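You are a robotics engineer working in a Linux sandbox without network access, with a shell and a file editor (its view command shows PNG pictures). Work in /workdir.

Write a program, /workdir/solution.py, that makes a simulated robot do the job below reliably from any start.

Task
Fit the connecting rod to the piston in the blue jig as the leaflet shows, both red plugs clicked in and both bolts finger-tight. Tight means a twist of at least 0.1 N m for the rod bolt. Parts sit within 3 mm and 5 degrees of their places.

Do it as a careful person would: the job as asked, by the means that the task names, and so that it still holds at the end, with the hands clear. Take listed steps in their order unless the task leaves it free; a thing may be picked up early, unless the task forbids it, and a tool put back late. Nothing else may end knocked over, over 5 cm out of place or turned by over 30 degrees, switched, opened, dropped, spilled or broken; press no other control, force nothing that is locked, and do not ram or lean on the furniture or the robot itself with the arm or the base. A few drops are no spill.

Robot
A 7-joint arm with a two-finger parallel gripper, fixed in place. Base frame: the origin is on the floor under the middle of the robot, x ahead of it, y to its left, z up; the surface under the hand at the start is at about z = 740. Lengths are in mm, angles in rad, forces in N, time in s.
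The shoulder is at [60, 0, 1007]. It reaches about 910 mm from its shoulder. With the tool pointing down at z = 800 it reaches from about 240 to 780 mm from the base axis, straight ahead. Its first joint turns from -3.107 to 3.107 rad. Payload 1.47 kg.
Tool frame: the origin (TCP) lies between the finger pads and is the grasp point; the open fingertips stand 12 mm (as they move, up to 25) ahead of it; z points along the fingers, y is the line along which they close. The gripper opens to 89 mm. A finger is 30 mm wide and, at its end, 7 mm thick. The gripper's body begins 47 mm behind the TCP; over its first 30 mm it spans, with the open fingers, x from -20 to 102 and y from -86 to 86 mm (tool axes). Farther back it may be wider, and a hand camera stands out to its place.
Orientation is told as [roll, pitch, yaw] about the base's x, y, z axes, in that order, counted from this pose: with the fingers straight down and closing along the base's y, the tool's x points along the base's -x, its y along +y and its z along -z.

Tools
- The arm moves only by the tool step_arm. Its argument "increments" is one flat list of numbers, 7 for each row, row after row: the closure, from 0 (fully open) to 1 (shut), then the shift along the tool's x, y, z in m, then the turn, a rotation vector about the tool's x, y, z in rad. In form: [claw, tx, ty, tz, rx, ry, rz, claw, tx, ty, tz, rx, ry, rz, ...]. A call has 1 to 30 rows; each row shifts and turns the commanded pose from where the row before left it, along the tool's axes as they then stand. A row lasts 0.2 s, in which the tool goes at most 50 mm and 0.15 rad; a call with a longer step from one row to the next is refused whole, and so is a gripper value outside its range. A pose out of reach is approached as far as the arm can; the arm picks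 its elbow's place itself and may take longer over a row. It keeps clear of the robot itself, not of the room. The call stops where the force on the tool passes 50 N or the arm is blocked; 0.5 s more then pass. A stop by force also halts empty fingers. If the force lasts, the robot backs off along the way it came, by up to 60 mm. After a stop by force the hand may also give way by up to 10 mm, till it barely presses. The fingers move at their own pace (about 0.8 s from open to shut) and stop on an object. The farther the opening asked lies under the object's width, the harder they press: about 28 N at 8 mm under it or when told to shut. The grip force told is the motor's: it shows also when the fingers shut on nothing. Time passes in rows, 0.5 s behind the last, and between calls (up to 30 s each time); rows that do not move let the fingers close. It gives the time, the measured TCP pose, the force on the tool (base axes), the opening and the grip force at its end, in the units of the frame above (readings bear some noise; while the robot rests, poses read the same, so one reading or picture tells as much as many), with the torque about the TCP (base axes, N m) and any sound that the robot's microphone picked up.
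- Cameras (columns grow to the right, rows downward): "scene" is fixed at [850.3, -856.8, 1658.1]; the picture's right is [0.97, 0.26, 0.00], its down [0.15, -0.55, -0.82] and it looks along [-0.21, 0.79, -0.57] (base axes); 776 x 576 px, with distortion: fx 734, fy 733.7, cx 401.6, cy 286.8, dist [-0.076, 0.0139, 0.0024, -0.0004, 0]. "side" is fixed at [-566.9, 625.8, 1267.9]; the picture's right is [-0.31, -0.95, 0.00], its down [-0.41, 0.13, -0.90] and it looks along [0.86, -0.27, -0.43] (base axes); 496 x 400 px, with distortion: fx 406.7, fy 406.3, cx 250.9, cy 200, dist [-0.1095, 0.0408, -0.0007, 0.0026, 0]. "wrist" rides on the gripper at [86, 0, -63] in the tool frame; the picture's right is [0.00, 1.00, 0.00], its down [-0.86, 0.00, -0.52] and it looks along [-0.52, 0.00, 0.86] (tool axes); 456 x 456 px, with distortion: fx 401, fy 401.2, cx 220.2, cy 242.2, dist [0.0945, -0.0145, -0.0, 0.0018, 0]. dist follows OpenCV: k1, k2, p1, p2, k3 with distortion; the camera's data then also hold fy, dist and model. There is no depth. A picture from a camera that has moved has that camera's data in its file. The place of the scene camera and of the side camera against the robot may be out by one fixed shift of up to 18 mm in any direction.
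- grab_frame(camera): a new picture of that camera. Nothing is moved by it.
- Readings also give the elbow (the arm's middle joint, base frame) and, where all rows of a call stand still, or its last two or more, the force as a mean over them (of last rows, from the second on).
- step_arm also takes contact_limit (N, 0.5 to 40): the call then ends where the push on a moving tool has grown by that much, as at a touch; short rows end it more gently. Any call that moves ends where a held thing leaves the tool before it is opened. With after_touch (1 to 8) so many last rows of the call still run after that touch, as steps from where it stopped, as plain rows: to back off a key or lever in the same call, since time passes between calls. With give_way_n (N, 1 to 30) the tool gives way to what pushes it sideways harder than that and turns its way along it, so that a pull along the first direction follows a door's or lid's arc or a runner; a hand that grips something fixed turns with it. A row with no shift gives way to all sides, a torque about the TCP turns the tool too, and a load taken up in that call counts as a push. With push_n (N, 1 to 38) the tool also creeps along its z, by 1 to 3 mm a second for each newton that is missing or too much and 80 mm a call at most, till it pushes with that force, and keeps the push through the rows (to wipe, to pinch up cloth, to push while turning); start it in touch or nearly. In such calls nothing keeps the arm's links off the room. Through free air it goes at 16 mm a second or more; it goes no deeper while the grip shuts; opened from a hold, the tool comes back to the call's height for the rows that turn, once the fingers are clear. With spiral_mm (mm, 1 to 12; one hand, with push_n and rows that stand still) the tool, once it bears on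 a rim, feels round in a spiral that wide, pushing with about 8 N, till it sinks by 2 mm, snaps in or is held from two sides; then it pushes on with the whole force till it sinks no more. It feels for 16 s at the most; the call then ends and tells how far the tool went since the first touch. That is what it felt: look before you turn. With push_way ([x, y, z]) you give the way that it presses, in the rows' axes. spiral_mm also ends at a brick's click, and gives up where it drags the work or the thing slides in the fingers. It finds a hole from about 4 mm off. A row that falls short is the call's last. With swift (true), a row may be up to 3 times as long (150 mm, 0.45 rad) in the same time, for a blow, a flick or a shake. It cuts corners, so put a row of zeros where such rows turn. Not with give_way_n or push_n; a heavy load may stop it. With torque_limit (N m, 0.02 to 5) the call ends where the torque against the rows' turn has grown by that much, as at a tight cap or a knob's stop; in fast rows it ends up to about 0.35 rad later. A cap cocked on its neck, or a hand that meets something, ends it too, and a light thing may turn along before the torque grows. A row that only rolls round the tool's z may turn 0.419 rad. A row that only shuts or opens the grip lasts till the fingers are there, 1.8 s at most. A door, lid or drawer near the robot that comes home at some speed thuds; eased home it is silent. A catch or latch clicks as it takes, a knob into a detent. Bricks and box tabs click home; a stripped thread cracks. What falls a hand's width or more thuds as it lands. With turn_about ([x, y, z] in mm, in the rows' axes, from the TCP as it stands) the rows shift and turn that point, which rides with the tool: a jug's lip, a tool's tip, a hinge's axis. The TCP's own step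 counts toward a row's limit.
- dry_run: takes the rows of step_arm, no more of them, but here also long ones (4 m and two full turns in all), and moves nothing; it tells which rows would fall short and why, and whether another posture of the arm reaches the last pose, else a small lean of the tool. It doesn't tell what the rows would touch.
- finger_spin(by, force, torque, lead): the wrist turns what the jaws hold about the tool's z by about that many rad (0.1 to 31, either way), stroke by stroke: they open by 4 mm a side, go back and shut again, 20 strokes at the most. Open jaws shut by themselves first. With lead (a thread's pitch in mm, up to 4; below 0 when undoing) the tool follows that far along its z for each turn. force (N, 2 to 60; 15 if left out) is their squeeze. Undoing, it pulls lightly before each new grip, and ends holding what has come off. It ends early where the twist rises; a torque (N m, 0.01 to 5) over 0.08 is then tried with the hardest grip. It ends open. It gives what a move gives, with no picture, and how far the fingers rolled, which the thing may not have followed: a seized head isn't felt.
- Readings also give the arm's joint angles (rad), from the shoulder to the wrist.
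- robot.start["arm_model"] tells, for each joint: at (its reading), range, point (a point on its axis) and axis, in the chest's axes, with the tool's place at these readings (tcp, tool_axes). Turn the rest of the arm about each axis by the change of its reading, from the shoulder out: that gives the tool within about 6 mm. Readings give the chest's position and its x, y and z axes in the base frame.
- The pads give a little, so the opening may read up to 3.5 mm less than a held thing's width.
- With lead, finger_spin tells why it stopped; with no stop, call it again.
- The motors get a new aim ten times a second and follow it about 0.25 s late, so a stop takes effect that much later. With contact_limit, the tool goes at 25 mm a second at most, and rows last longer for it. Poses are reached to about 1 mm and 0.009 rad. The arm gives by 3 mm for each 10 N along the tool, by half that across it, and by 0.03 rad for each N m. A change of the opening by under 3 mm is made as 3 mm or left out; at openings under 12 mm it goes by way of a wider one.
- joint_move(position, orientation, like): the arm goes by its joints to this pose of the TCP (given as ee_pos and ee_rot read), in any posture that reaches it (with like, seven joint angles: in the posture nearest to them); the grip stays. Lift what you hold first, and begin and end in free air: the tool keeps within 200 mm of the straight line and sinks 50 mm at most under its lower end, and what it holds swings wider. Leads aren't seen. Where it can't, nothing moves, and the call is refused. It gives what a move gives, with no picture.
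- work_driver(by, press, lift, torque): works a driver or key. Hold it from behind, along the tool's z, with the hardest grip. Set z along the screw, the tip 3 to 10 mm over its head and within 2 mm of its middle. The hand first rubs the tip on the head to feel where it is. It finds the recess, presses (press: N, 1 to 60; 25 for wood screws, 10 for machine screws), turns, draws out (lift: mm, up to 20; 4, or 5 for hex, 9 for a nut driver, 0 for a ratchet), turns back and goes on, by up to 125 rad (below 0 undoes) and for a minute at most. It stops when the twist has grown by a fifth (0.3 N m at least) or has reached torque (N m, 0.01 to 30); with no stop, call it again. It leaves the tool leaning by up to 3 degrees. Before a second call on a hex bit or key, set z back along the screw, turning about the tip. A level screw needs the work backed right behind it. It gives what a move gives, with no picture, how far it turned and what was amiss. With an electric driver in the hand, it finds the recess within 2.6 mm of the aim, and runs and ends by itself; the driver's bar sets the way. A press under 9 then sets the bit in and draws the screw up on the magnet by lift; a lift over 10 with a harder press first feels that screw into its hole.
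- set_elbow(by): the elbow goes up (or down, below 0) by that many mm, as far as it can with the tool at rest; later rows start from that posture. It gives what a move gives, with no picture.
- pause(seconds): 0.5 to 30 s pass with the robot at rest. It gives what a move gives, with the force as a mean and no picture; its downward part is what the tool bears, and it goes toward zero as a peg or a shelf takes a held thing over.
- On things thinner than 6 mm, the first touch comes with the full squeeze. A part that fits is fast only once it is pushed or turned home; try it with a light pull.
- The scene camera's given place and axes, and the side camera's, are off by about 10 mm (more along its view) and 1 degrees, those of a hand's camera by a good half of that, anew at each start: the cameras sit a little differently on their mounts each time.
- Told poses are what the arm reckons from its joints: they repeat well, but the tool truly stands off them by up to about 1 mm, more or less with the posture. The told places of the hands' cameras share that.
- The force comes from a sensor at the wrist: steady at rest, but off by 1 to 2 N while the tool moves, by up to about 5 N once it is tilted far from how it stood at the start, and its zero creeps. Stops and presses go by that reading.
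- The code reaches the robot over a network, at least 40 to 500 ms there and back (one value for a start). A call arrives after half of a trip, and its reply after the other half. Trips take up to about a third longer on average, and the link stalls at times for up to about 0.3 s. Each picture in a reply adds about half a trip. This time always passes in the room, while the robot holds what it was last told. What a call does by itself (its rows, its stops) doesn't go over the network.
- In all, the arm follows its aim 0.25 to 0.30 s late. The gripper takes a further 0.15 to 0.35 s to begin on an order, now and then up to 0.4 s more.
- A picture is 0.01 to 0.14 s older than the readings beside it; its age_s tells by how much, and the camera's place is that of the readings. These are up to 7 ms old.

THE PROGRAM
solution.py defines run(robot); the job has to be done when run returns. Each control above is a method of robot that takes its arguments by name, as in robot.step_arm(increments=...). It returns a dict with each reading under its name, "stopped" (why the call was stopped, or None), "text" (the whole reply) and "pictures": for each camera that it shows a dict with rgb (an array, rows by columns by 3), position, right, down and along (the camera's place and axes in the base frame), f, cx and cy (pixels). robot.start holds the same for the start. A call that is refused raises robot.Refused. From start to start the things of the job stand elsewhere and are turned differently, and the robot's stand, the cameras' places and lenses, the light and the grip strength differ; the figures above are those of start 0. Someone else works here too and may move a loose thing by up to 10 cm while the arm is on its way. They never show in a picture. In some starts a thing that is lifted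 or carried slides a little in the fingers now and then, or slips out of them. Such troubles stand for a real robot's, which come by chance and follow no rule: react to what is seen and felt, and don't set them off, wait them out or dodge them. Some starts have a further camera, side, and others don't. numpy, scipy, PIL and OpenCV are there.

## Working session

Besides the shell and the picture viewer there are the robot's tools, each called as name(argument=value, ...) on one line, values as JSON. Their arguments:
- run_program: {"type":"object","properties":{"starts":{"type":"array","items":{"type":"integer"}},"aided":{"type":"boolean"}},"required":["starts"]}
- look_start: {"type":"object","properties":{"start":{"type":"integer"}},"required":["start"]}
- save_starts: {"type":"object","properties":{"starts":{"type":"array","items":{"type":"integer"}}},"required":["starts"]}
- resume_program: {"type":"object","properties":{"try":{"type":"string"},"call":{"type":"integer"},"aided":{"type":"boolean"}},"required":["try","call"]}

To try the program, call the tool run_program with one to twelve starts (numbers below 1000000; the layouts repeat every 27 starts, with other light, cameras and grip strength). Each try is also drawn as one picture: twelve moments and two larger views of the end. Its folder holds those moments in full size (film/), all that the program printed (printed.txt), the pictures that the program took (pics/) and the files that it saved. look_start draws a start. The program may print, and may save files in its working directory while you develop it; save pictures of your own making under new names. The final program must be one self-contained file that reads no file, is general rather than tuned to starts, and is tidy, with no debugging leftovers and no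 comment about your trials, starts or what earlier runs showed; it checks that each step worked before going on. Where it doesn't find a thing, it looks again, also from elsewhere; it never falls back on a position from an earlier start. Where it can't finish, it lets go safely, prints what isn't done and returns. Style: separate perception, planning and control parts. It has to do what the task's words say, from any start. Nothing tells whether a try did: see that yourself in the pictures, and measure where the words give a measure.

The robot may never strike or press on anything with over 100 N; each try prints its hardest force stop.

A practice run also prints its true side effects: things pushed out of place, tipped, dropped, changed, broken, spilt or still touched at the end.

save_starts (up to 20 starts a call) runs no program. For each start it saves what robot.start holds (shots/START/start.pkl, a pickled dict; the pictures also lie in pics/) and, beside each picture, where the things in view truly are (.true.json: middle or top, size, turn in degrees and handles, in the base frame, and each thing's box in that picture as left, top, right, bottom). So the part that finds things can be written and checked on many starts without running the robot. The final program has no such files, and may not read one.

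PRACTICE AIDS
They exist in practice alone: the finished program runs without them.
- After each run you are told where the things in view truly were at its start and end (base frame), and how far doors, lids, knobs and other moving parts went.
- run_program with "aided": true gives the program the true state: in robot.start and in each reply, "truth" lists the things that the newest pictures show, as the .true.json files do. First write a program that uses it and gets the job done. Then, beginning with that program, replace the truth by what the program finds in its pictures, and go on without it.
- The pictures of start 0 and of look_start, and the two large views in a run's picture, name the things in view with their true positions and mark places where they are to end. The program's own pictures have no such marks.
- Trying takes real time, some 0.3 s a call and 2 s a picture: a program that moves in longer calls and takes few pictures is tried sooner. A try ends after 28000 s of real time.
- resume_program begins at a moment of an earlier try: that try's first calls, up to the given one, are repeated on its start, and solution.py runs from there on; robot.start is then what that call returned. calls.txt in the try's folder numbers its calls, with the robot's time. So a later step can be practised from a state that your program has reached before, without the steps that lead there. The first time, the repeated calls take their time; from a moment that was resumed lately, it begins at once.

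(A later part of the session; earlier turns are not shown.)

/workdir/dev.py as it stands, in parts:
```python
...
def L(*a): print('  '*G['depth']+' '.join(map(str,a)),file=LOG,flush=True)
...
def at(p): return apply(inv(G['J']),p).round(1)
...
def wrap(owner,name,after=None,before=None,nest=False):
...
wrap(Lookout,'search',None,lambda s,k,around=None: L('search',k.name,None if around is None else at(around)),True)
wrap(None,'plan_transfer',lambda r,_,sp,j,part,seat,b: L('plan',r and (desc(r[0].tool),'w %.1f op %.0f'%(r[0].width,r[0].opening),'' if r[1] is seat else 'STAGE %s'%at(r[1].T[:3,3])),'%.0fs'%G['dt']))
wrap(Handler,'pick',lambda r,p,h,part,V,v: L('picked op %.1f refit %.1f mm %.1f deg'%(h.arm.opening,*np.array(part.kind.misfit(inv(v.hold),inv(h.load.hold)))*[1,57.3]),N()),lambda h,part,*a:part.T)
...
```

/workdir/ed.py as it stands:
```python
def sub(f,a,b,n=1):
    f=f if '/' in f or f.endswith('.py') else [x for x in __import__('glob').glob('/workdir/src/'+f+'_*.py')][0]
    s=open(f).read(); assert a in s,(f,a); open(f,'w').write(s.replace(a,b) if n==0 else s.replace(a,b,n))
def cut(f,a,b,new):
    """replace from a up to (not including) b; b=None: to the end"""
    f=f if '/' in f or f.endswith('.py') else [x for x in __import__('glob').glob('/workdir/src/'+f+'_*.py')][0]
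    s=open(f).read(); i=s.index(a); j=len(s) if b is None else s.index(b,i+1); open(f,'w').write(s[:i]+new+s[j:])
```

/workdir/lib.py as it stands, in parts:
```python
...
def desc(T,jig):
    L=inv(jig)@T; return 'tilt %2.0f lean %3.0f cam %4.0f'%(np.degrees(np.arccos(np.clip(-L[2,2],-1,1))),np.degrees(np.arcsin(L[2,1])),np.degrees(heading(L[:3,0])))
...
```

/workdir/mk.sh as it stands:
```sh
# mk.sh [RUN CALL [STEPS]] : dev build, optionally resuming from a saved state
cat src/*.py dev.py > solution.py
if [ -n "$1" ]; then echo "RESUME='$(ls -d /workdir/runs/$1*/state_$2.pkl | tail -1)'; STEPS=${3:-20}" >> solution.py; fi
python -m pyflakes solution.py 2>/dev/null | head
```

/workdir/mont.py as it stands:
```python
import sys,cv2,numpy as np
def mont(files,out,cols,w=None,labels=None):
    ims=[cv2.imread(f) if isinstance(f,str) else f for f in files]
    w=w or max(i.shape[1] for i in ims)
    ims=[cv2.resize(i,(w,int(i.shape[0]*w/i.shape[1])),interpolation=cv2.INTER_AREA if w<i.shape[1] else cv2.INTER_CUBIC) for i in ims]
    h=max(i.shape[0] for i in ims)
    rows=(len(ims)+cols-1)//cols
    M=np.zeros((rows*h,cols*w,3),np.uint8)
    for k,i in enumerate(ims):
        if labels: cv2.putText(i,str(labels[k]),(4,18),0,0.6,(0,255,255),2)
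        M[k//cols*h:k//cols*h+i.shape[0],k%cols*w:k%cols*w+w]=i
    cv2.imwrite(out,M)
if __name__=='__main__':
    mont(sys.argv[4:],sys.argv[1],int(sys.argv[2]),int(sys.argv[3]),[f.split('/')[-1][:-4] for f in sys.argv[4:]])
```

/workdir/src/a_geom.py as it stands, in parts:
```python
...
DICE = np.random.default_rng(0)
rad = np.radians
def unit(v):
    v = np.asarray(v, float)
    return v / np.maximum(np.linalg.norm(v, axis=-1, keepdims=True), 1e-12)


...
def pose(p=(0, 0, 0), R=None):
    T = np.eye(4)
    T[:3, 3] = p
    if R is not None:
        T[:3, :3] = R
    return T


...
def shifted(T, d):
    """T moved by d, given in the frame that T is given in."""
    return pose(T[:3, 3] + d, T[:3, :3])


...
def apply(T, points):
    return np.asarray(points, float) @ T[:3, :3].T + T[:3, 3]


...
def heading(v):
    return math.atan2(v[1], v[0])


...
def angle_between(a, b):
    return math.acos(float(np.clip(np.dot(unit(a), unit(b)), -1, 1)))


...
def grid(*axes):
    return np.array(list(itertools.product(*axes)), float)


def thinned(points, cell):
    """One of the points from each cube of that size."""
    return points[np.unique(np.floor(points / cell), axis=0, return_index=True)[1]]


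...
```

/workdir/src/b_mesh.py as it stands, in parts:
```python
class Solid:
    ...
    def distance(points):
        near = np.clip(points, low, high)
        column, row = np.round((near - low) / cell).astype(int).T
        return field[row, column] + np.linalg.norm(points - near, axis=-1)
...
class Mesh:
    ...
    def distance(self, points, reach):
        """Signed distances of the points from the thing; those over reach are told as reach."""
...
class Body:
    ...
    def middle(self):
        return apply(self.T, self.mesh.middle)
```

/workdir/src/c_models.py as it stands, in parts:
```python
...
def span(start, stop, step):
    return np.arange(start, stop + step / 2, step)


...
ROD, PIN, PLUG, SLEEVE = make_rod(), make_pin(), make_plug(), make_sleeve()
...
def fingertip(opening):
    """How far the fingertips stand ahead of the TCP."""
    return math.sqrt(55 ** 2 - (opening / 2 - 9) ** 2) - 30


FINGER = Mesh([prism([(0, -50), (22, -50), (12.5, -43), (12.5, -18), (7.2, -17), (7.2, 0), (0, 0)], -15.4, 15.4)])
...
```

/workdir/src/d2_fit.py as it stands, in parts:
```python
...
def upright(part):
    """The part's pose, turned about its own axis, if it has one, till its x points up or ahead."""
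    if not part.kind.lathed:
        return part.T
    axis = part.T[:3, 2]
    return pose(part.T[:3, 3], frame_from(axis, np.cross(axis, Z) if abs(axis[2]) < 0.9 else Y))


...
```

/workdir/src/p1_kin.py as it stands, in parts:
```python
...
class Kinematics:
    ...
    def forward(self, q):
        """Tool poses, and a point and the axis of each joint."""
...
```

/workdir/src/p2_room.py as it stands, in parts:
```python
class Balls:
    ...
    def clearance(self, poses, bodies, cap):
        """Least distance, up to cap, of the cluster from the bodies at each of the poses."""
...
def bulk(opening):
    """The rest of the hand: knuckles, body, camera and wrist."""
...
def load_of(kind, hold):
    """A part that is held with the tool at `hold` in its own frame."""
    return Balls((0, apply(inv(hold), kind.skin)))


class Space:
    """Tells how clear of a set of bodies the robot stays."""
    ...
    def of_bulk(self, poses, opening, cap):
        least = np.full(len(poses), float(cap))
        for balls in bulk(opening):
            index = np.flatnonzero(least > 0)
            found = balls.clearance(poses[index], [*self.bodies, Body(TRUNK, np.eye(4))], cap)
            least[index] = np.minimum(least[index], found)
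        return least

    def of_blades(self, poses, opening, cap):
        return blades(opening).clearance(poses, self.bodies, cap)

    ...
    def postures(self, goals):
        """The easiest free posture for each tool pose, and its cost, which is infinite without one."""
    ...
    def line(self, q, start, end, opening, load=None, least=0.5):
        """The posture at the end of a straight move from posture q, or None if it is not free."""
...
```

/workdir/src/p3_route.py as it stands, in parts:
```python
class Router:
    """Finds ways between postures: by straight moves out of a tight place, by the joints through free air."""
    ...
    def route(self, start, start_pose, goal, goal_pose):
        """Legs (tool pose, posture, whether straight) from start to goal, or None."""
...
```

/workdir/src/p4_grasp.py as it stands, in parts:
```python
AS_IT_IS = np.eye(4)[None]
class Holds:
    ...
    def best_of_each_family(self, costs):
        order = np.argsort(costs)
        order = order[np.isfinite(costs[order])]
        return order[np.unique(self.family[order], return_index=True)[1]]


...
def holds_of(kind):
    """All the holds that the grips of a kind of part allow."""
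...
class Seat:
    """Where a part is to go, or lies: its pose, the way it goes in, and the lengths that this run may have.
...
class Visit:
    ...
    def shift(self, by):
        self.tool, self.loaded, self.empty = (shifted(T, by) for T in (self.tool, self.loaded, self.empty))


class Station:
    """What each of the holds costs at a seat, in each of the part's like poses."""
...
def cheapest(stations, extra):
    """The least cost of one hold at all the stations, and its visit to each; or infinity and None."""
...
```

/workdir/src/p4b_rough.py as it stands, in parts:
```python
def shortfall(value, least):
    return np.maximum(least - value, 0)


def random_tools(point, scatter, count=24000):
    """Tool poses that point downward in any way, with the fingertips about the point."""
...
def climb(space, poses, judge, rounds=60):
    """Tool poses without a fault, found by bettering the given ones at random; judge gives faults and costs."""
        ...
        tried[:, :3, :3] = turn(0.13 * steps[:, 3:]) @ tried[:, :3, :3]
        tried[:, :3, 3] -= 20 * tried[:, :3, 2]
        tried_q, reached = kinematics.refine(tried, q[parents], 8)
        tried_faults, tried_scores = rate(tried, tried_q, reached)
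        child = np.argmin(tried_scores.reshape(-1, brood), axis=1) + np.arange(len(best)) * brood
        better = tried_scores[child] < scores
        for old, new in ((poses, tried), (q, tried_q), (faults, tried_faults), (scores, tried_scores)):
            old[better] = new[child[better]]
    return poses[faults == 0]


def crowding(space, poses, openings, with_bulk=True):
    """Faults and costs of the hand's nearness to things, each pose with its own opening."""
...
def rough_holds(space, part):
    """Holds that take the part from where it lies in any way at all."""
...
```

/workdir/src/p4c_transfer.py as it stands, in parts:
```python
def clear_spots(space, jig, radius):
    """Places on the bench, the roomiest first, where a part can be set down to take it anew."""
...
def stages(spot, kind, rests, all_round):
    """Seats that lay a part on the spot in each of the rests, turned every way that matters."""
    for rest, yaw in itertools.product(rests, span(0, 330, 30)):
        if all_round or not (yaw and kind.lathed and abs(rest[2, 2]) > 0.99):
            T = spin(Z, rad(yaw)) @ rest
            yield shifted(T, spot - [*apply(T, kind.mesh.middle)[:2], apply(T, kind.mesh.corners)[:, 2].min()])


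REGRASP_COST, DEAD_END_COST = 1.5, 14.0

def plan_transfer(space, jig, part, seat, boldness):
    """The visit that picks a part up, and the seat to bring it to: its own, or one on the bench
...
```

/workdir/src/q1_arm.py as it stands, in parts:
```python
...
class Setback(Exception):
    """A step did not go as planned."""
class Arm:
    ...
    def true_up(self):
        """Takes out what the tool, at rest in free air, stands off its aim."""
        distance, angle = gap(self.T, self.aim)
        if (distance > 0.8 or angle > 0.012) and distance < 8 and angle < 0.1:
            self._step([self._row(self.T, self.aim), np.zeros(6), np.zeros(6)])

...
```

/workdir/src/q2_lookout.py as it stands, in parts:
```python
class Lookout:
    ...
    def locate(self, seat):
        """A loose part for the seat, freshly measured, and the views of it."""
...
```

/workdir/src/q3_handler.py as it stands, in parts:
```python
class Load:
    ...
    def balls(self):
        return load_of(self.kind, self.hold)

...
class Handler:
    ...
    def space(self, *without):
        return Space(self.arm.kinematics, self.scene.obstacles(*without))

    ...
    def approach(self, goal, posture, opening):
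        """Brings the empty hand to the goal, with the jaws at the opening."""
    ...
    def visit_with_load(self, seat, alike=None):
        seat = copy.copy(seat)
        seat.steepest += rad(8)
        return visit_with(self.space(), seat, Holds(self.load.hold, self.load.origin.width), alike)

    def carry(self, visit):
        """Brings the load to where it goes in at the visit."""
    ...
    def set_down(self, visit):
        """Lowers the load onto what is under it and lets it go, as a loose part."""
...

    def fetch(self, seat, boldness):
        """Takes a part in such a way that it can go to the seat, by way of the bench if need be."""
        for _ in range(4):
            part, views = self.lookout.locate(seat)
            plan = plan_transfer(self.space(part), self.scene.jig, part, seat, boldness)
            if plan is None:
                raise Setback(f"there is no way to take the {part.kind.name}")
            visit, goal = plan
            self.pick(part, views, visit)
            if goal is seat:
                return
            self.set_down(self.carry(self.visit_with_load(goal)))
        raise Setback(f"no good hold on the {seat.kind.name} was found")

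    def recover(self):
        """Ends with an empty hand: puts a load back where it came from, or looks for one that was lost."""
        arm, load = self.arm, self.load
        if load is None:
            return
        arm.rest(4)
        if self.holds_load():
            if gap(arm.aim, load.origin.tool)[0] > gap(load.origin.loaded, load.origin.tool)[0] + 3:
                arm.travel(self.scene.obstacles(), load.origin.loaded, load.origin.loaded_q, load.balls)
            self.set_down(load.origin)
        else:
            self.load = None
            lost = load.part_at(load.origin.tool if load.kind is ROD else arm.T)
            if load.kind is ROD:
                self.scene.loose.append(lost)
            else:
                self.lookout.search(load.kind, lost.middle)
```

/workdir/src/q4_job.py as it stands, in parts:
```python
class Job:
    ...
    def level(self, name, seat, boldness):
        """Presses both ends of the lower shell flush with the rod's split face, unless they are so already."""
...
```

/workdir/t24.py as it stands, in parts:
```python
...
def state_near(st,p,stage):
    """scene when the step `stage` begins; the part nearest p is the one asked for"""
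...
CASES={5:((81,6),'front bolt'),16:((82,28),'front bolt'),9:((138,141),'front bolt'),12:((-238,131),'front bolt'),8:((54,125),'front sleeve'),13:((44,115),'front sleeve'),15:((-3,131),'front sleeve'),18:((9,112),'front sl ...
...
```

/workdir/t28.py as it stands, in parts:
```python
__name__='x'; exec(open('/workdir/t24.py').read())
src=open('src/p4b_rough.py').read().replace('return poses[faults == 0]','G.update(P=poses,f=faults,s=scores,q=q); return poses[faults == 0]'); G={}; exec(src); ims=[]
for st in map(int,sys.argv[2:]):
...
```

View /workdir/v/a.png

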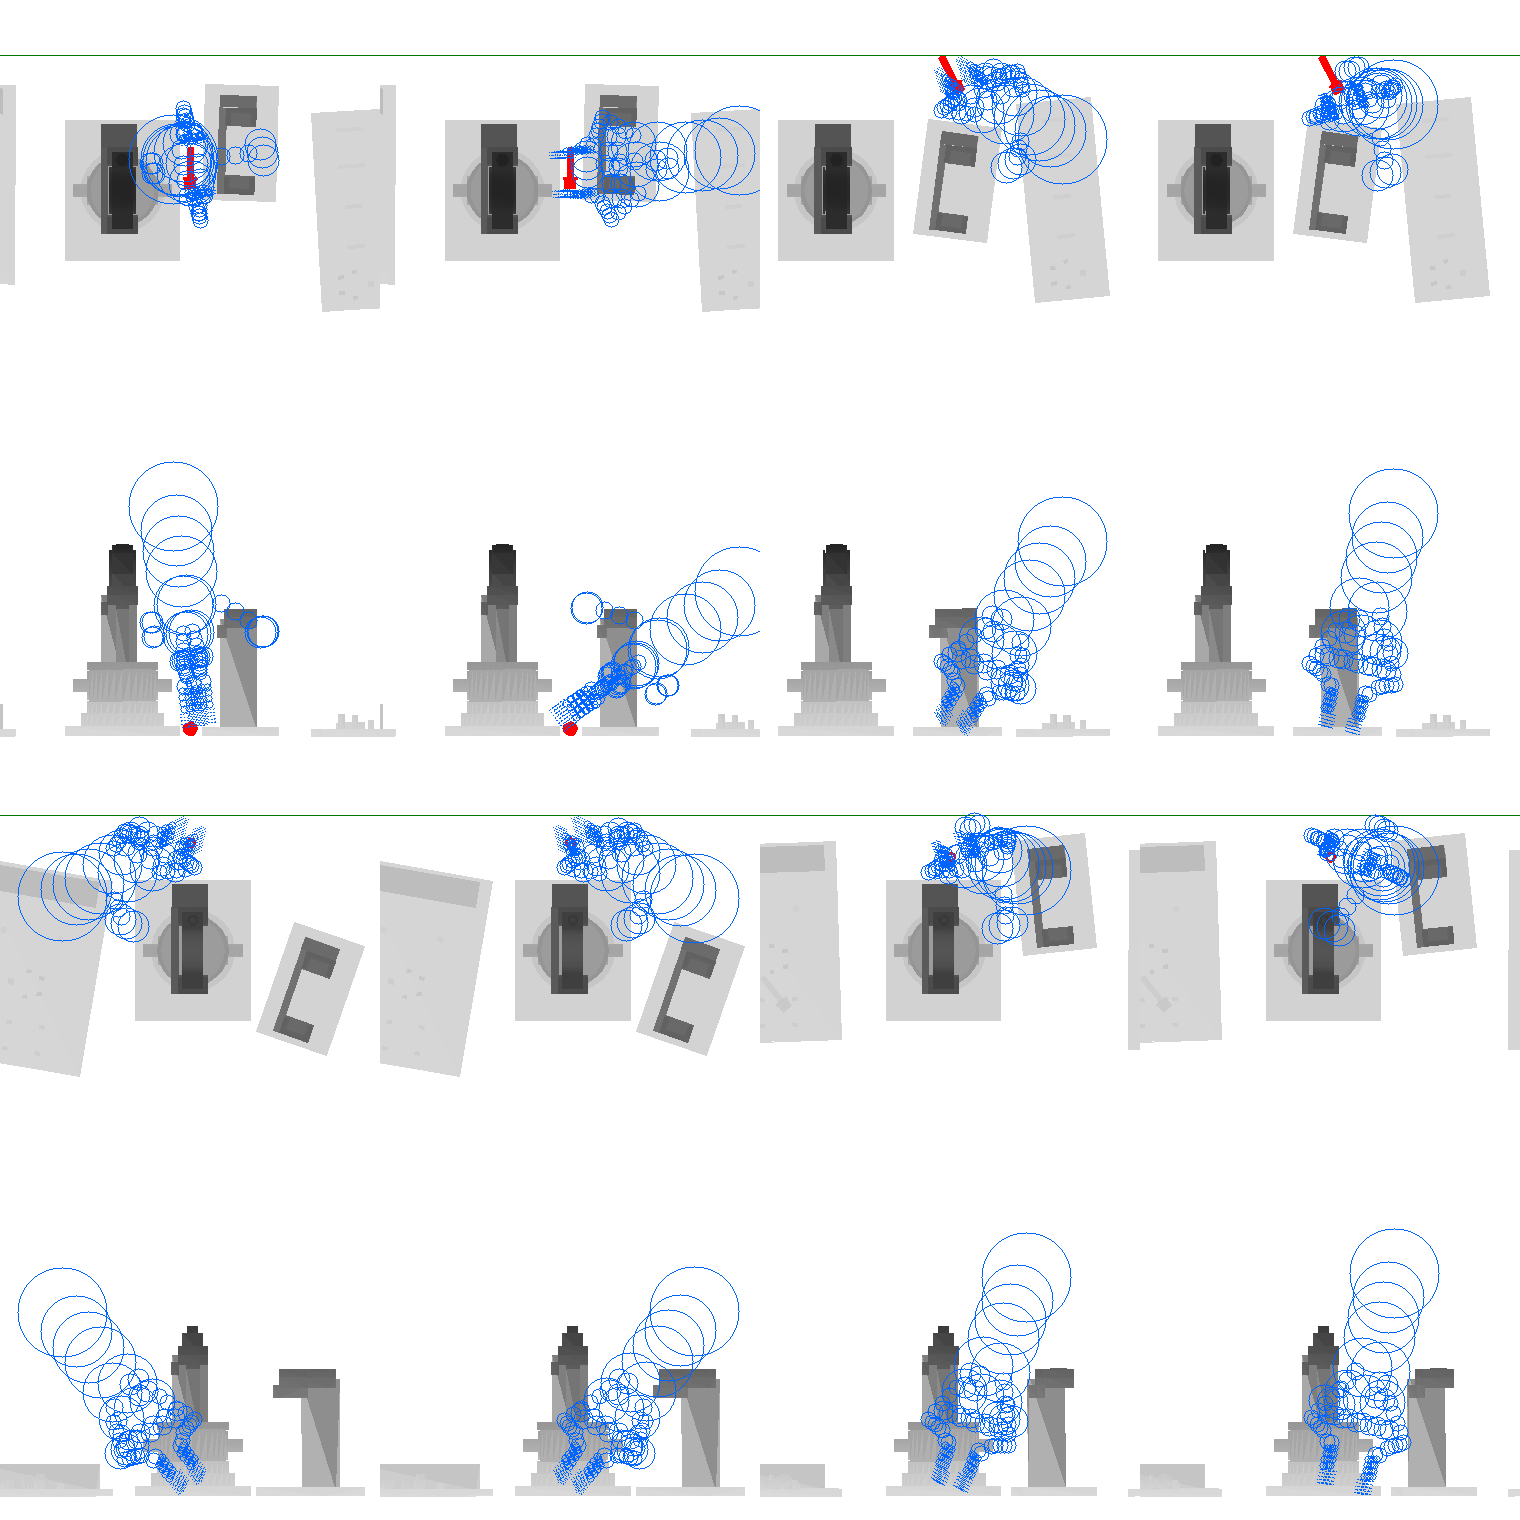

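```bash
cd /workdir && export OMP_NUM_THREADS=1 OPENBLAS_NUM_THREADS=1; python - <<'E'
from ed import *
sub('p4b','    return poses[faults == 0]\n','    order = np.argsort(scores)\n    return poses[order[faults[order] == 0]]\n')
sub('a','''    """T moved by d, given in the frame that T is given in."""
    return pose(T[:3, 3] + d, T[:3, :3])''','''    """T, a pose or many, moved by d, given in the frame that T is given in."""
    moved = np.array(T)
    moved[..., :3, 3] += d
    return moved''')
open('src/p4b_rough.py','a').write('''def roomier_shifts(space, part):
    """Level shifts, the best first, along which the part can slide to where it is easier to take."""
    kind, holds = part.kind, holds_of(part.kind)
    tools = (upright(part) @ kind.alike @ holds.T[:, None]).reshape(-1, 4, 4)
    tools = DICE.permutation(tools[(tools[:, 2, 2] < -0.4) & (tools[:, 2, 3] > part.middle[2])])[:4000]
    tools = tools[np.isfinite(space.postures(tools)[1])]
    hand, skin, opening = bulk(24.0), load_of(kind, np.eye(4)), float(np.median(holds.width)) + 5

    def ease(by):
        there = shifted(tools, by)
        rooms = [3 * space.of_blades(there, opening, 5), *(balls.clearance(there, space.bodies, 15) for balls in hand)]
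        return np.mean(np.sort(np.min(rooms, axis=0))[-5:])

    found, now = [], ease(0 * Z) if len(tools) else np.inf
    for bearing, length in grid(span(0, 345, 15), (15, 30, 55, 90)):
        by = length * level(rad(bearing))
        path = shifted(np.tile(part.T, (12, 1, 1)), np.linspace(by / 12, 1.1 * by, 12) + 2 * Z)
        if skin.clearance(path, space.bodies, 1).min() > -0.5 and len(tools):
            found.append((ease(by) - now, by))
    return [by for gain, by in sorted(found, key=lambda pair: -pair[0]) if gain > 1.5]


def plan_shove(space, part):
    """A straight move of a fingertip that pushes the part to a roomier place, or None.

    It is given as the tool's pose and posture at the start, the jaws' opening and the shift.
    """
    skin, tried = apply(part.T, thinned(part.mesh.points, part.mesh.radius / 8)), []

    def bite(poses, opening):
        local = (skin - poses[:, None, :3, 3]) @ poses[:, :3, :3]
        local[..., 1] = np.abs(local[..., 1]) - opening / 2
        return -FINGER.distance(local - fingertip(opening) * Z, 12).min(1)

    def judge(poses, by, opening):
        way, openings = unit(by), np.full(len(poses), opening)
        faults, costs = np.sum([crowding(space, shifted(poses, share * (by + 3 * way)), openings) for share in (0, 0.5, 1)], 0)
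        bites = np.min([bite(shifted(poses, 9 * way + aside * np.cross(way, Z)), opening) for aside in (-3, 3)], 0)
        return faults + shortfall(-bite(poses, opening), 2) + shortfall(bites, 2.3), costs / 3 - bites

    for by in roomier_shifts(space, part):
        if len(tried) < 8 and all(np.linalg.norm(by - other) > 0.4 * np.linalg.norm(other) for other in tried):
            tried.append(by)
            for opening in (0.0, 88.0):
                starts = random_tools(part.middle - 10 * unit(by), [15, 3 + 0.6 * opening, 8], 10000)
                for T in climb(space, starts, functools.partial(judge, by=by, opening=opening), 40)[:10]:
                    (q,), (cost,) = space.postures(T[None])
                    if np.isfinite(cost) and space.line(q, T, shifted(T, by + 3 * unit(by)), opening, least=0.2) is not None:
                        return T, q, opening, by
    return None


''')
E
cat > t29.py <<'E'
__name__='x'; exec(open('/workdir/t24.py').read())
def rs(r): return ''.join('L' if l[2] else 'J' for l in r) if r else 'NOROUTE'
for st in map(int,sys.argv[1:]):
  p,stage=CASES[st]; jig,space,part,seat=state_near(st,np.array(p),stage); K=space.kinematics
  q0=np.array([heading(jig[:3,3]),-.3,0,1.95,0,np.pi+.3-1.95,0]); T0=K.forward(q0)[0][0]
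  for rep in range(3):
    t=time.time(); print(st,'shifts',[(b@jig[:3,:2]).round().astype(int).tolist() for b in roomier_shifts(space,part)[:12]],'%.0fs'%(time.time()-t),flush=True)
    t=time.time(); r=plan_shove(space,part)
    if not r: print(st,'NO SHOVE %.0fs'%(time.time()-t),flush=True); break
    T,q,op,by=r; print(st,'shove',(by@jig[:3,:2]).round(),desc(T,jig),'op',op,'bulk %.1f'%space.of_bulk(T[None],op,10)[0],'%.0fs'%(time.time()-t),rs(Router(Space(K,[*space.bodies,part]),op,None).route(q0,T0,q,T)),flush=True)
    part.T=shifted(part.T,by); plan=plan_transfer(space,jig,part,seat,0)
    if plan: print(st,'then',desc(plan[0].tool,jig),plan[0].opening,'bulk %.1f'%space.of_bulk(plan[0].tool[None],float(plan[0].opening),10)[0],'direct' if plan[1] is seat else 'stage',flush=True); break
E
(timeout 560 python t29.py 16 9 > v/d1.txt 2>&1 & timeout 560 python t29.py 15 18 > v/d2.txt 2>&1; wait); cat v/d1.txt v/d2.txt
```

```text
16 shifts [[8, -29], [0, -90], [4, -14], [7, -13]] 4s
16 shove [  8. -29.] tilt 46 lean  42 cam -155 op 0.0 bulk 10.0 31s JJL
16 then tilt 53 lean   0 cam   89 20.6 bulk 10.0 direct
9 shifts [[90, 0], [48, -28], [53, -14], [55, 0], [-87, -23], [21, -21], [15, -26], [30, 0]] 2s
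9 shove [90. -0.] tilt 46 lean  41 cam  -99 op 0.0 bulk 7.2 17s JL
9 then tilt 53 lean   0 cam  118 26.6 bulk 10.0 direct
15 shifts [[-87, -23], [-53, -14], [-90, 0], [-55, 0], [87, -23], [48, -28], [-48, -27], [-78, -45], [90, 0], [21, -21], [53, -14], [29, -8]] 3s
15 NO SHOVE 404s
18 shifts [[-55, 0], [-90, 0], [-53, 14], [-29, 8], [-30, 0], [-26, 15], [-87, -23], [-53, -14], [-29, -8], [-87, 23], [8, -13], [11, -11]] 2s
```

```bash
cd /workdir && export OMP_NUM_THREADS=1 OPENBLAS_NUM_THREADS=1; python - <<'E'
from ed import *
cut('p4b','    def judge(poses, by, opening):',None,'''    def judge(poses, by, opening):
        way, openings = unit(by), np.full(len(poses), opening)
        faults, costs = np.mean([crowding(space, shifted(poses, run), openings) for run in (0 * way, 17 * way)], 0)
        onward = sum(crowding(space, shifted(poses, share * by), openings)[0] for share in (0.5, 1))
        bites = np.min([bite(shifted(poses, 9 * way + aside * np.cross(way, Z)), opening) for aside in (-3, 3)], 0)
        faults = 2 * faults + shortfall(-bite(poses, opening), 2) + shortfall(bites, 2.3)
        return faults, costs - bites + np.sqrt(onward)

    for by in roomier_shifts(space, part):
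        if len(tried) < 5 and all(angle_between(by, other) > rad(25) for other in tried):
            tried.append(by)
            for opening in (0.0, 88.0):
                starts = random_tools(part.middle - 10 * unit(by), [15, 3 + 0.6 * opening, 8], 10000)
                poses = climb(space, starts, functools.partial(judge, by=by, opening=opening), 40)[:10]
                for run, T, q, cost in ((run, *start) for run in np.arange(np.linalg.norm(by) + 3, 14, -3)
                                        for start in zip(poses, *space.postures(poses))):
                    if np.isfinite(cost) and space.line(q, T, shifted(T, run * unit(by)), opening) is not None:
                        return T, q, opening, run * unit(by)
    return None


''')
E
sed -i 's/part.T=shifted(part.T,by)/part.T=shifted(part.T,by-3*unit(by))/' t29.py
(timeout 570 python t29.py 15 > v/d1.txt 2>&1 & timeout 570 python t29.py 18 > v/d2.txt 2>&1; wait); cat v/d1.txt v/d2.txt
```

```text
15 shifts [[-87, -23], [-53, -14], [-90, 0], [-55, 0], [87, -23], [48, -28], [-48, -27], [-78, -45], [90, 0], [21, -21], [53, -14], [29, -8]] 3s
15 shove [17. -5.] tilt 56 lean -48 cam  -93 op 0.0 bulk 2.6 93s JL
15 shifts [[-90, 0], [78, -45], [-87, -23], [87, -23], [-53, -14], [90, 0], [53, -14], [21, -21], [26, -15], [48, -28], [-55, 0], [0, -15]] 4s
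15 shove [-29.  -8.] tilt 46 lean -19 cam   22 op 0.0 bulk 3.0 113s JJL
15 then tilt 45 lean   0 cam   22 16.0 bulk 4.0 stage
18 shifts [[-55, 0], [-53, 14], [-90, 0], [-29, 8], [-30, 0], [-26, 15], [-87, 23], [-87, -23], [-53, -14], [11, -11], [-48, 27], [-29, -8]] 3s
18 NO SHOVE 346s
```

```bash
cd /workdir && export OMP_NUM_THREADS=1 OPENBLAS_NUM_THREADS=1; cat > t30.py <<'E'
__name__='x'; exec(open('/workdir/t24.py').read())
src=open('src/p4b_rough.py').read().replace('    order = np.argsort(scores)\n','    order = np.argsort(scores); i=order[0]; T=poses[i]; op=judge.keywords["opening"]; print("  fault %.1f"%faults[i],op,desc(T,jig),"bulk",[round(float(b.clearance(T[None],space.bodies,9)[0]),1) for b in bulk(op)],"q",q[i].round(1),flush=True)\n'); exec(src)
p,stage=CASES[18]; jig,space,part,seat=state_near(18,np.array(p),stage)
if sys.argv[1]=='a':
  for d in((-20,0),(20,0),(0,20),(-14,14),(14,14)):
    print(d); roomier_shifts=lambda s,p:[jig[:3,:2]@d]; plan_shove(space,part)
else:
  exec(open('src/p4b_rough.py').read()); T0=part.T
  for d in((-20,0),(-40,0),(-60,0),(15,0),(30,0),(0,20),(15,20),(-30,20)):
    part.T=shifted(T0,jig[:3,:2]@d); r=rough_holds(space,part); print(d,len(r),desc(part.T@r.T[0],jig) if len(r) else '',flush=True)
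E
(timeout 570 python t30.py a > v/d1.txt 2>&1 & timeout 570 python t30.py b > v/d2.txt 2>&1; wait); cat v/d1.txt v/d2.txt
```

```text
(-20, 0)
  fault 7.4 0.0 tilt 17 lean  12 cam  -60 bulk [6.3, -4.5, 6.0, 5.6] q [1.  0.9 0.  1.2 0.3 0.8 2.6]
  fault 14.3 88.0 tilt 59 lean  59 cam  138 bulk [8.7, 9.0, 9.0, 9.0] q [ 1.4  1.1  0.   1.1 -1.2  1.2  0.5]
(20, 0)
  fault 4.8 0.0 tilt 50 lean  49 cam  136 bulk [2.6, 9.0, 2.5, 9.0] q [ 1.4  1.2  0.   1.  -1.   1.2  0.2]
  fault 13.0 88.0 tilt 22 lean -11 cam  -99 bulk [7.7, 0.3, 9.0, 9.0] q [ 1.3  1.2  0.   0.8 -0.4  1.1 -2.3]
(0, 20)
  fault 9.3 0.0 tilt 13 lean   0 cam  173 bulk [-0.5, -3.3, 2.4, 7.9] q [ 1.1  0.9  0.   1.3  0.3  0.8 -1.3]
  fault 14.3 88.0 tilt 15 lean -12 cam  -84 bulk [3.2, 5.7, 4.4, 9.0] q [ 1.3  1.1  0.   0.9 -0.3  1.1 -2.6]
(-14, 14)
  fault 11.4 0.0 tilt  9 lean   2 cam -175 bulk [5.3, -1.3, -2.1, 7.5] q [ 1.1  0.9  0.   1.3  0.2  0.9 -1.5]
  fault 14.4 88.0 tilt 21 lean -21 cam  -75 bulk [9.0, 3.2, 2.4, 9.0] q [ 1.3  1.2  0.   0.7 -0.4  1.3 -2.7]
(14, 14)
  fault 5.1 0.0 tilt 52 lean  50 cam  137 bulk [2.8, 2.7, 2.7, 9.0] q [ 1.4  1.1  0.   1.1 -1.   1.2  0.3]
  fault 14.3 88.0 tilt 15 lean  14 cam  138 bulk [9.0, 9.0, 9.0, 9.0] q [ 1.4  1.   0.   1.  -0.3  1.1 -0.2]
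(-20, 0) 0 
(-40, 0) 50 tilt 24 lean  -4 cam   20
(-60, 0) 50 tilt 37 lean   3 cam -145
(15, 0) 0 
(30, 0) 0 
(0, 20) 0 
(15, 20) 0 
(-30, 20) 3 tilt 63 lean  -1 cam   37
```

```bash
cd /workdir && export OMP_NUM_THREADS=1 OPENBLAS_NUM_THREADS=1; python - <<'E'
from ed import *
cut('p4c','REGRASP_COST, DEAD_END_COST',None,'''class Transfer:
    """Plans how a part gets to its seat.

    A plan is the visit that picks the part up and the seat to bring it to: its own, or one on the bench
    from which it can be taken in a better way. The bolder the plan, the more the choice is left to chance.
    """

    REGRASP_COST, DEAD_END_COST = 1.5, 14.0

    def __init__(self, space, jig, part, seat, boldness):
        self.space, self.jig, self.part, self.boldness, self.holds = space, jig, part, boldness, holds_of(part.kind)
        self.place = self._station(seat)
        self.to_place = self.holds.cost + self.place.least
        self.has_way_in = np.isfinite(self.to_place.min())

    def _station(self, seat):
        station = Station(self.space, seat, self.holds)
        station.cost += self.boldness * DICE.random((self.holds.family.max() + 1, len(station.alike)))[self.holds.family]
        return station

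    def by_grips(self):
        """A plan with the grips that are known for the kind of part, or None."""
        kind, holds = self.part.kind, self.holds
        pick = self._station(Seat(kind, upright(self.part), runs=(165, 60, 14) if kind is ROD else (45, 14)))
        best, visits = cheapest([pick, self.place], holds.cost)
        plan, to_pick = visits and (visits[0], self.place.seat), holds.cost + pick.least
        if not np.isfinite(to_pick.min()) or best < self.REGRASP_COST + 0.5 * to_pick.min() + self.to_place.min():
            return plan
        if plan and kind is ROD:
            return plan
        first = Station(self.space, pick.seat, holds[holds.best_of_each_family(to_pick)])
        return self._by_way_of_bench(first, kind.rests, best) or plan

    def anyhow(self):
        """A plan with any hold that gets the part out of a tight place, or None."""
        part, holds = self.part, rough_holds(self.space, self.part)
        if not len(holds):
            return None
        source = Seat(part.kind, part.T, runs=(45, 14, 5), options=[(0, 4, 0)], steepest=rad(100))
        return self._by_way_of_bench(Station(self.space, source, holds, AS_IT_IS), [pose(R=part.T[:3, :3])], np.inf,
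                                     options=[(0, 4, 0), (3, 4, 1), (7, 4, 2)], steepest=rad(100))

    def _by_way_of_bench(self, first, rests, best, **manner):
        """A plan that costs less than best, with a hold of the first station and one of the rests; or None."""
        space, kind, plan = self.space, self.part.kind, None
        second = self.holds.best_of_each_family(self.to_place)
        for spot in itertools.islice(clear_spots(space, self.jig, kind.mesh.radius), 4):
            for T in stages(spot, kind, rests, first.alike is AS_IT_IS):
                there = Station(space, Seat(kind, T, **manner), first.holds, first.alike)
                if np.isfinite(there.least).any():
                    onward = np.min(Station(space, Seat(kind, T), self.holds[second]).least + self.to_place[second])
                    dead_end = self.DEAD_END_COST + 3 * (abs(T[2, :3] @ self.part.T[2, :3]) > 0.9)
                    onward = self.REGRASP_COST + min(onward, dead_end) + self.boldness * DICE.random()
                    if onward + 0.5 * np.min(there.least + first.least + first.holds.cost) < best:
                        cost, visits = cheapest([first, there], first.holds.cost)
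                        if onward + 0.5 * cost < best:
                            best, plan = onward + 0.5 * cost, (visits[0], there.seat)
            if best < self.to_place.min() + 6:
                break
        return plan


''')
cut('q3','    def fetch(','    def recover(','''    def shove(self, part):
        """Pushes a part out of a tight place with a fingertip; tells whether there was a way to."""
        plan = plan_shove(self.space(part), part)
        if plan is None:
            return False
        start, posture, opening, by = plan
        self.approach(start, posture, opening)
        self.arm.true_up()
        self.arm.shift(by, 2, 10)
        went = (self.arm.T[:3, 3] - start[:3, 3]) @ unit(by)
        part.T = shifted(part.T, unit(by) * max(went - 3, 0))
        self.arm.shift(-unit(by) * np.clip(went, 0, 8), 2, 15)
        return True

    def fetch(self, seat, boldness):
        """Takes a part in such a way that it can go to the seat, by way of the bench if need be."""
        for _ in range(5):
            part, views = self.lookout.locate(seat)
            transfer = Transfer(self.space(part), self.scene.jig, part, seat, boldness)
            if not transfer.has_way_in:
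                raise Setback("the hand cannot get at its place")
            plan = transfer.by_grips()
            if plan is None and boldness % 1 and self.shove(part):
                continue
            plan = plan or transfer.anyhow()
            if plan is None and self.shove(part):
                continue
            if plan is None:
                raise Setback(f"there is no way to take the {part.kind.name}")
            visit, goal = plan
            self.pick(part, views, visit)
            if goal is seat:
                return
            self.set_down(self.carry(self.visit_with_load(goal)))
        raise Setback(f"no good hold on the {seat.kind.name} was found")

''')
s=open('dev.py').read()
s=s.replace("""wrap(None,'plan_transfer',lambda r,_,sp,j,part,seat,b: L('plan',r and (desc(r[0].tool),'w %.1f op %.0f'%(r[0].width,r[0].opening),'' if r[1] is seat else 'STAGE %s'%at(r[1].T[:3,3])),'%.0fs'%G['dt']))""",
"""for n_ in('by_grips','anyhow'): wrap(Transfer,n_,lambda r,_,t,n_=n_: L('plan' if n_=='by_grips' else 'ROUGH',r and (desc(r[0].tool),'w %.1f op %.0f'%(r[0].width,r[0].opening),'' if r[1] is t.place.seat else 'STAGE %s'%at(r[1].T[:3,3])),'%.0fs'%G['dt']))
wrap(None,'plan_shove',lambda r,*a: L('SHOVE',r and (desc(r[0]),r[2],(r[3]@G['J'][:3,:2]).round()),'%.0fs'%G['dt']))""")
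open('dev.py','w').write(s)
open('lib.py','a').write('''def plan_transfer(space,jig,part,seat,b):
    t=Transfer(space,jig,part,seat,b); return t.has_way_in and (t.by_grips() or t.anyhow())
''')
E
cat > sum.py <<'E'
# sum.py RUNPREFIX : anomalies of each try
import sys,glob,re
for d in sorted(sum((glob.glob(f'/workdir/runs/{a}*') for a in sys.argv[1:]),[]),key=lambda d:(d.split('/')[-1][:3],int(re.findall(r'start(\d+)',d)[0]))):
    try: ls=open(d+'/log.txt').read().splitlines()
    except OSError: continue
    st=int(re.findall(r'start(\d+)',d)[0]); print('#',d.split('/')[-1],'L%d'%(st%27)); step=''
    for l in ls:
        s=l.strip()
        if s.startswith('=='): step=' '.join(s.split('[')[0].split()[1:-1])
        elif s.startswith(('!!!','ROUGH','SHOVE','FINAL','end','Trace','search')) or ('***' in s and 'snap' not in s) or 'Error' in s: print('  ',step+':' if s[:3] not in('FIN','end') else '',re.sub(r'\s+',' ',s)[:170])
E
sh mk.sh; timeout 500 python t7.py 0 5 | cut -c1-150 | tail -32
```

```text
0 rod          [160. -53.] pick tilt  0 lean   0 cam   98 w 24.0 op 13 | put 0.0 tilt  0 lean  -0 cam   90 gap 0  t 0.9 0.0 J J
0 pin          [-265.   41.] pick tilt 10 lean  -0 cam -123 w 27.4 op 13 | put 2.1 tilt 10 lean  -0 cam -180 gap 37  t 14.1 0.1 J JL
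0 right plug   [ 275. -107.] pick tilt  6 lean  -0 cam  179 w 15.5 op 13 | put 1.9 tilt 61 lean  60 cam  167 gap 0  t 0.8 0.6 J LJL
0 left plug    [-205.  -30.] pick tilt 20 lean   0 cam    0 w 15.5 op 13 | put 0.3 tilt 26 lean  -0 cam  165 gap 0 STAGE [  63. -128.   17.] t 5.8 0.2
0 left plug    [  63. -128.] pick tilt 12 lean   0 cam  -15 w 15.5 op 13 | put 0.2 tilt 14 lean  -0 cam -180 gap 0  t 0.8 0.4 J JJL
0 rear sleeve  [-100.   79.] pick tilt  0 lean  -0 cam -180 w 12.0 op 13 | put 0.3 tilt  0 lean  -0 cam -180 gap 0  t 8.2 0.2 J JL
0 front sleeve [-61. 126.] pick tilt 15 lean  -0 cam -135 w 12.0 op 13 | put 0.8 tilt 15 lean  -0 cam   90 gap 3  t 8.2 0.4 JJ LJ
0 lower shell  [156.  95.] pick tilt  0 lean   0 cam    7 w 23.7 op 4 | put 1.4 tilt  0 lean  -0 cam   90 gap 6  t 3.9 0.5 JL LJ
0 core         [ 433. -107.] pick tilt 15 lean   0 cam    8 w 32.0 op 13 | put 0.0 tilt  0 lean   0 cam   90 gap 0  t 0.8 0.2 J LJ
0 upper shell  [398.  99.] pick tilt 45 lean  -0 cam   86 w 23.7 op 13 | put 1.3 tilt 45 lean  -0 cam  135 gap 0 STAGE [  60. -127.    0.] t 2.2 0.3 J
0 upper shell  [  60. -127.] pick tilt  0 lean   0 cam  -45 w 23.7 op 13 | put 1.4 tilt  0 lean  -0 cam   90 gap 9  t 1.0 0.2 J LJ
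0 cap          [424.   2.] pick tilt 30 lean  -0 cam   91 w 24.0 op 13 | put 1.9 tilt 30 lean  -0 cam   90 gap 3  t 1.5 0.0 J J
0 rear bolt    [-287. -134.] pick tilt 40 lean -15 cam  -86 w 13.6 op 13 | put 1.2 tilt 45 lean  -0 cam    0 gap 18  t 3.9 0.2 J JL
0 front bolt   [-216.  139.] pick tilt 21 lean  -0 cam -109 w 24.0 op 4 | put 0.3 tilt 21 lean   0 cam  -79 gap 0 STAGE [436. -94.   8.] t 22.1 0.8 JL
0 front bolt   [436. -94.] pick tilt 53 lean  -0 cam -110 w 13.6 op 13 | put 0.7 tilt 30 lean  -0 cam  165 gap 8  t 2.3 0.2 J JL
5 rod          [155.   8.] pick tilt  0 lean   0 cam   93 w 24.0 op 13 | put 0.0 tilt  0 lean  -0 cam   90 gap 0  t 0.7 0.2 J JL
5 pin          [ -13. -151.] pick tilt 10 lean   0 cam  179 w 27.4 op 13 | put 2.1 tilt 10 lean  -0 cam  180 gap 37  t 11.8 0.2 J JL
5 right plug   [ 274. -117.] pick tilt 21 lean  -0 cam    2 w 15.5 op 13 | put 2.0 tilt 60 lean -60 cam   -0 gap 0  t 1.2 0.5 J JJL
5 left plug    [-214.  -42.] pick tilt  6 lean   0 cam  179 w 15.5 op 13 | put 0.7 tilt 41 lean  -0 cam   -0 gap 0 STAGE [483. -97.  17.] t 4.3 0.6 J 
5 left plug    [483. -97.] pick tilt 12 lean  -0 cam   -0 w 15.5 op 13 | put 0.2 tilt 14 lean  -0 cam -180 gap 0  t 0.7 0.7 J JJL
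5 rear sleeve  [-103.  -24.] pick tilt  0 lean   0 cam -165 w 12.0 op 13 | put 0.3 tilt  0 lean   0 cam  180 gap 0  t 8.0 0.4 JJ LJ
5 front sleeve [-30. 110.] pick tilt 27 lean   3 cam -162 w 16.0 op 4 | put 0.4 tilt 27 lean   3 cam  168 gap 0 STAGE [480. -97.   8.] t 31.6 1.1 JL L
5 front sleeve [480. -97.] pick tilt  0 lean   0 cam  -30 w 12.0 op 13 | put 0.3 tilt  0 lean  -0 cam   -0 gap 0  t 8.0 0.0 J J
5 lower shell  [300. -12.] pick tilt  0 lean  -0 cam  102 w 23.7 op 13 | put 0.1 tilt  0 lean  -0 cam  150 gap 0 STAGE [480. -97.  26.] t 4.8 0.0 J J
5 lower shell  [480. -97.] pick tilt  0 lean  -0 cam  150 w 23.7 op 13 | put 1.4 tilt  0 lean  -0 cam   90 gap 6  t 2.6 0.2 J LJ
5 core         [483.  36.] pick tilt  0 lean   0 cam  179 w 32.0 op 13 | put 0.0 tilt  0 lean   0 cam   90 gap 0  t 0.7 0.2 J LJ
5 upper shell  [374. 110.] pick tilt 30 lean  -0 cam  119 w 23.7 op 13 | put 2.0 tilt 30 lean  -0 cam   90 gap 9  t 0.7 0.2 J LJL
5 cap          [ 380. -100.] pick tilt  0 lean  -0 cam  106 w 24.0 op 13 | put 0.5 tilt  0 lean  -0 cam   90 gap 1.5  t 0.8 0.2 J LJ
5 rear bolt    [-167.  138.] pick tilt 26 lean   1 cam -105 w 28.0 op 4 | put 0.4 tilt 26 lean   1 cam  165 gap 0 STAGE [432. -87.   8.] t 20.8 0.8 JJ
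5 rear bolt    [432. -87.] pick tilt  8 lean  -0 cam  129 w 13.6 op 13 | put 1.6 tilt 75 lean  -0 cam   15 gap 8  t 3.4 0.3 J LJL
5 front bolt   [82. 18.] pick tilt  2 lean  -1 cam    3 w 52.0 op 4 | put 0.0 tilt  2 lean  -1 cam   93 gap 0 STAGE [428. -96.   8.] t 40.6 3.6 JLL LL
5 front bolt   [428. -96.] pick tilt  8 lean  -0 cam   -6 w 13.6 op 13 | put 1.6 tilt 75 lean  -0 cam   15 gap 8  t 3.2 0.2 J JL
```

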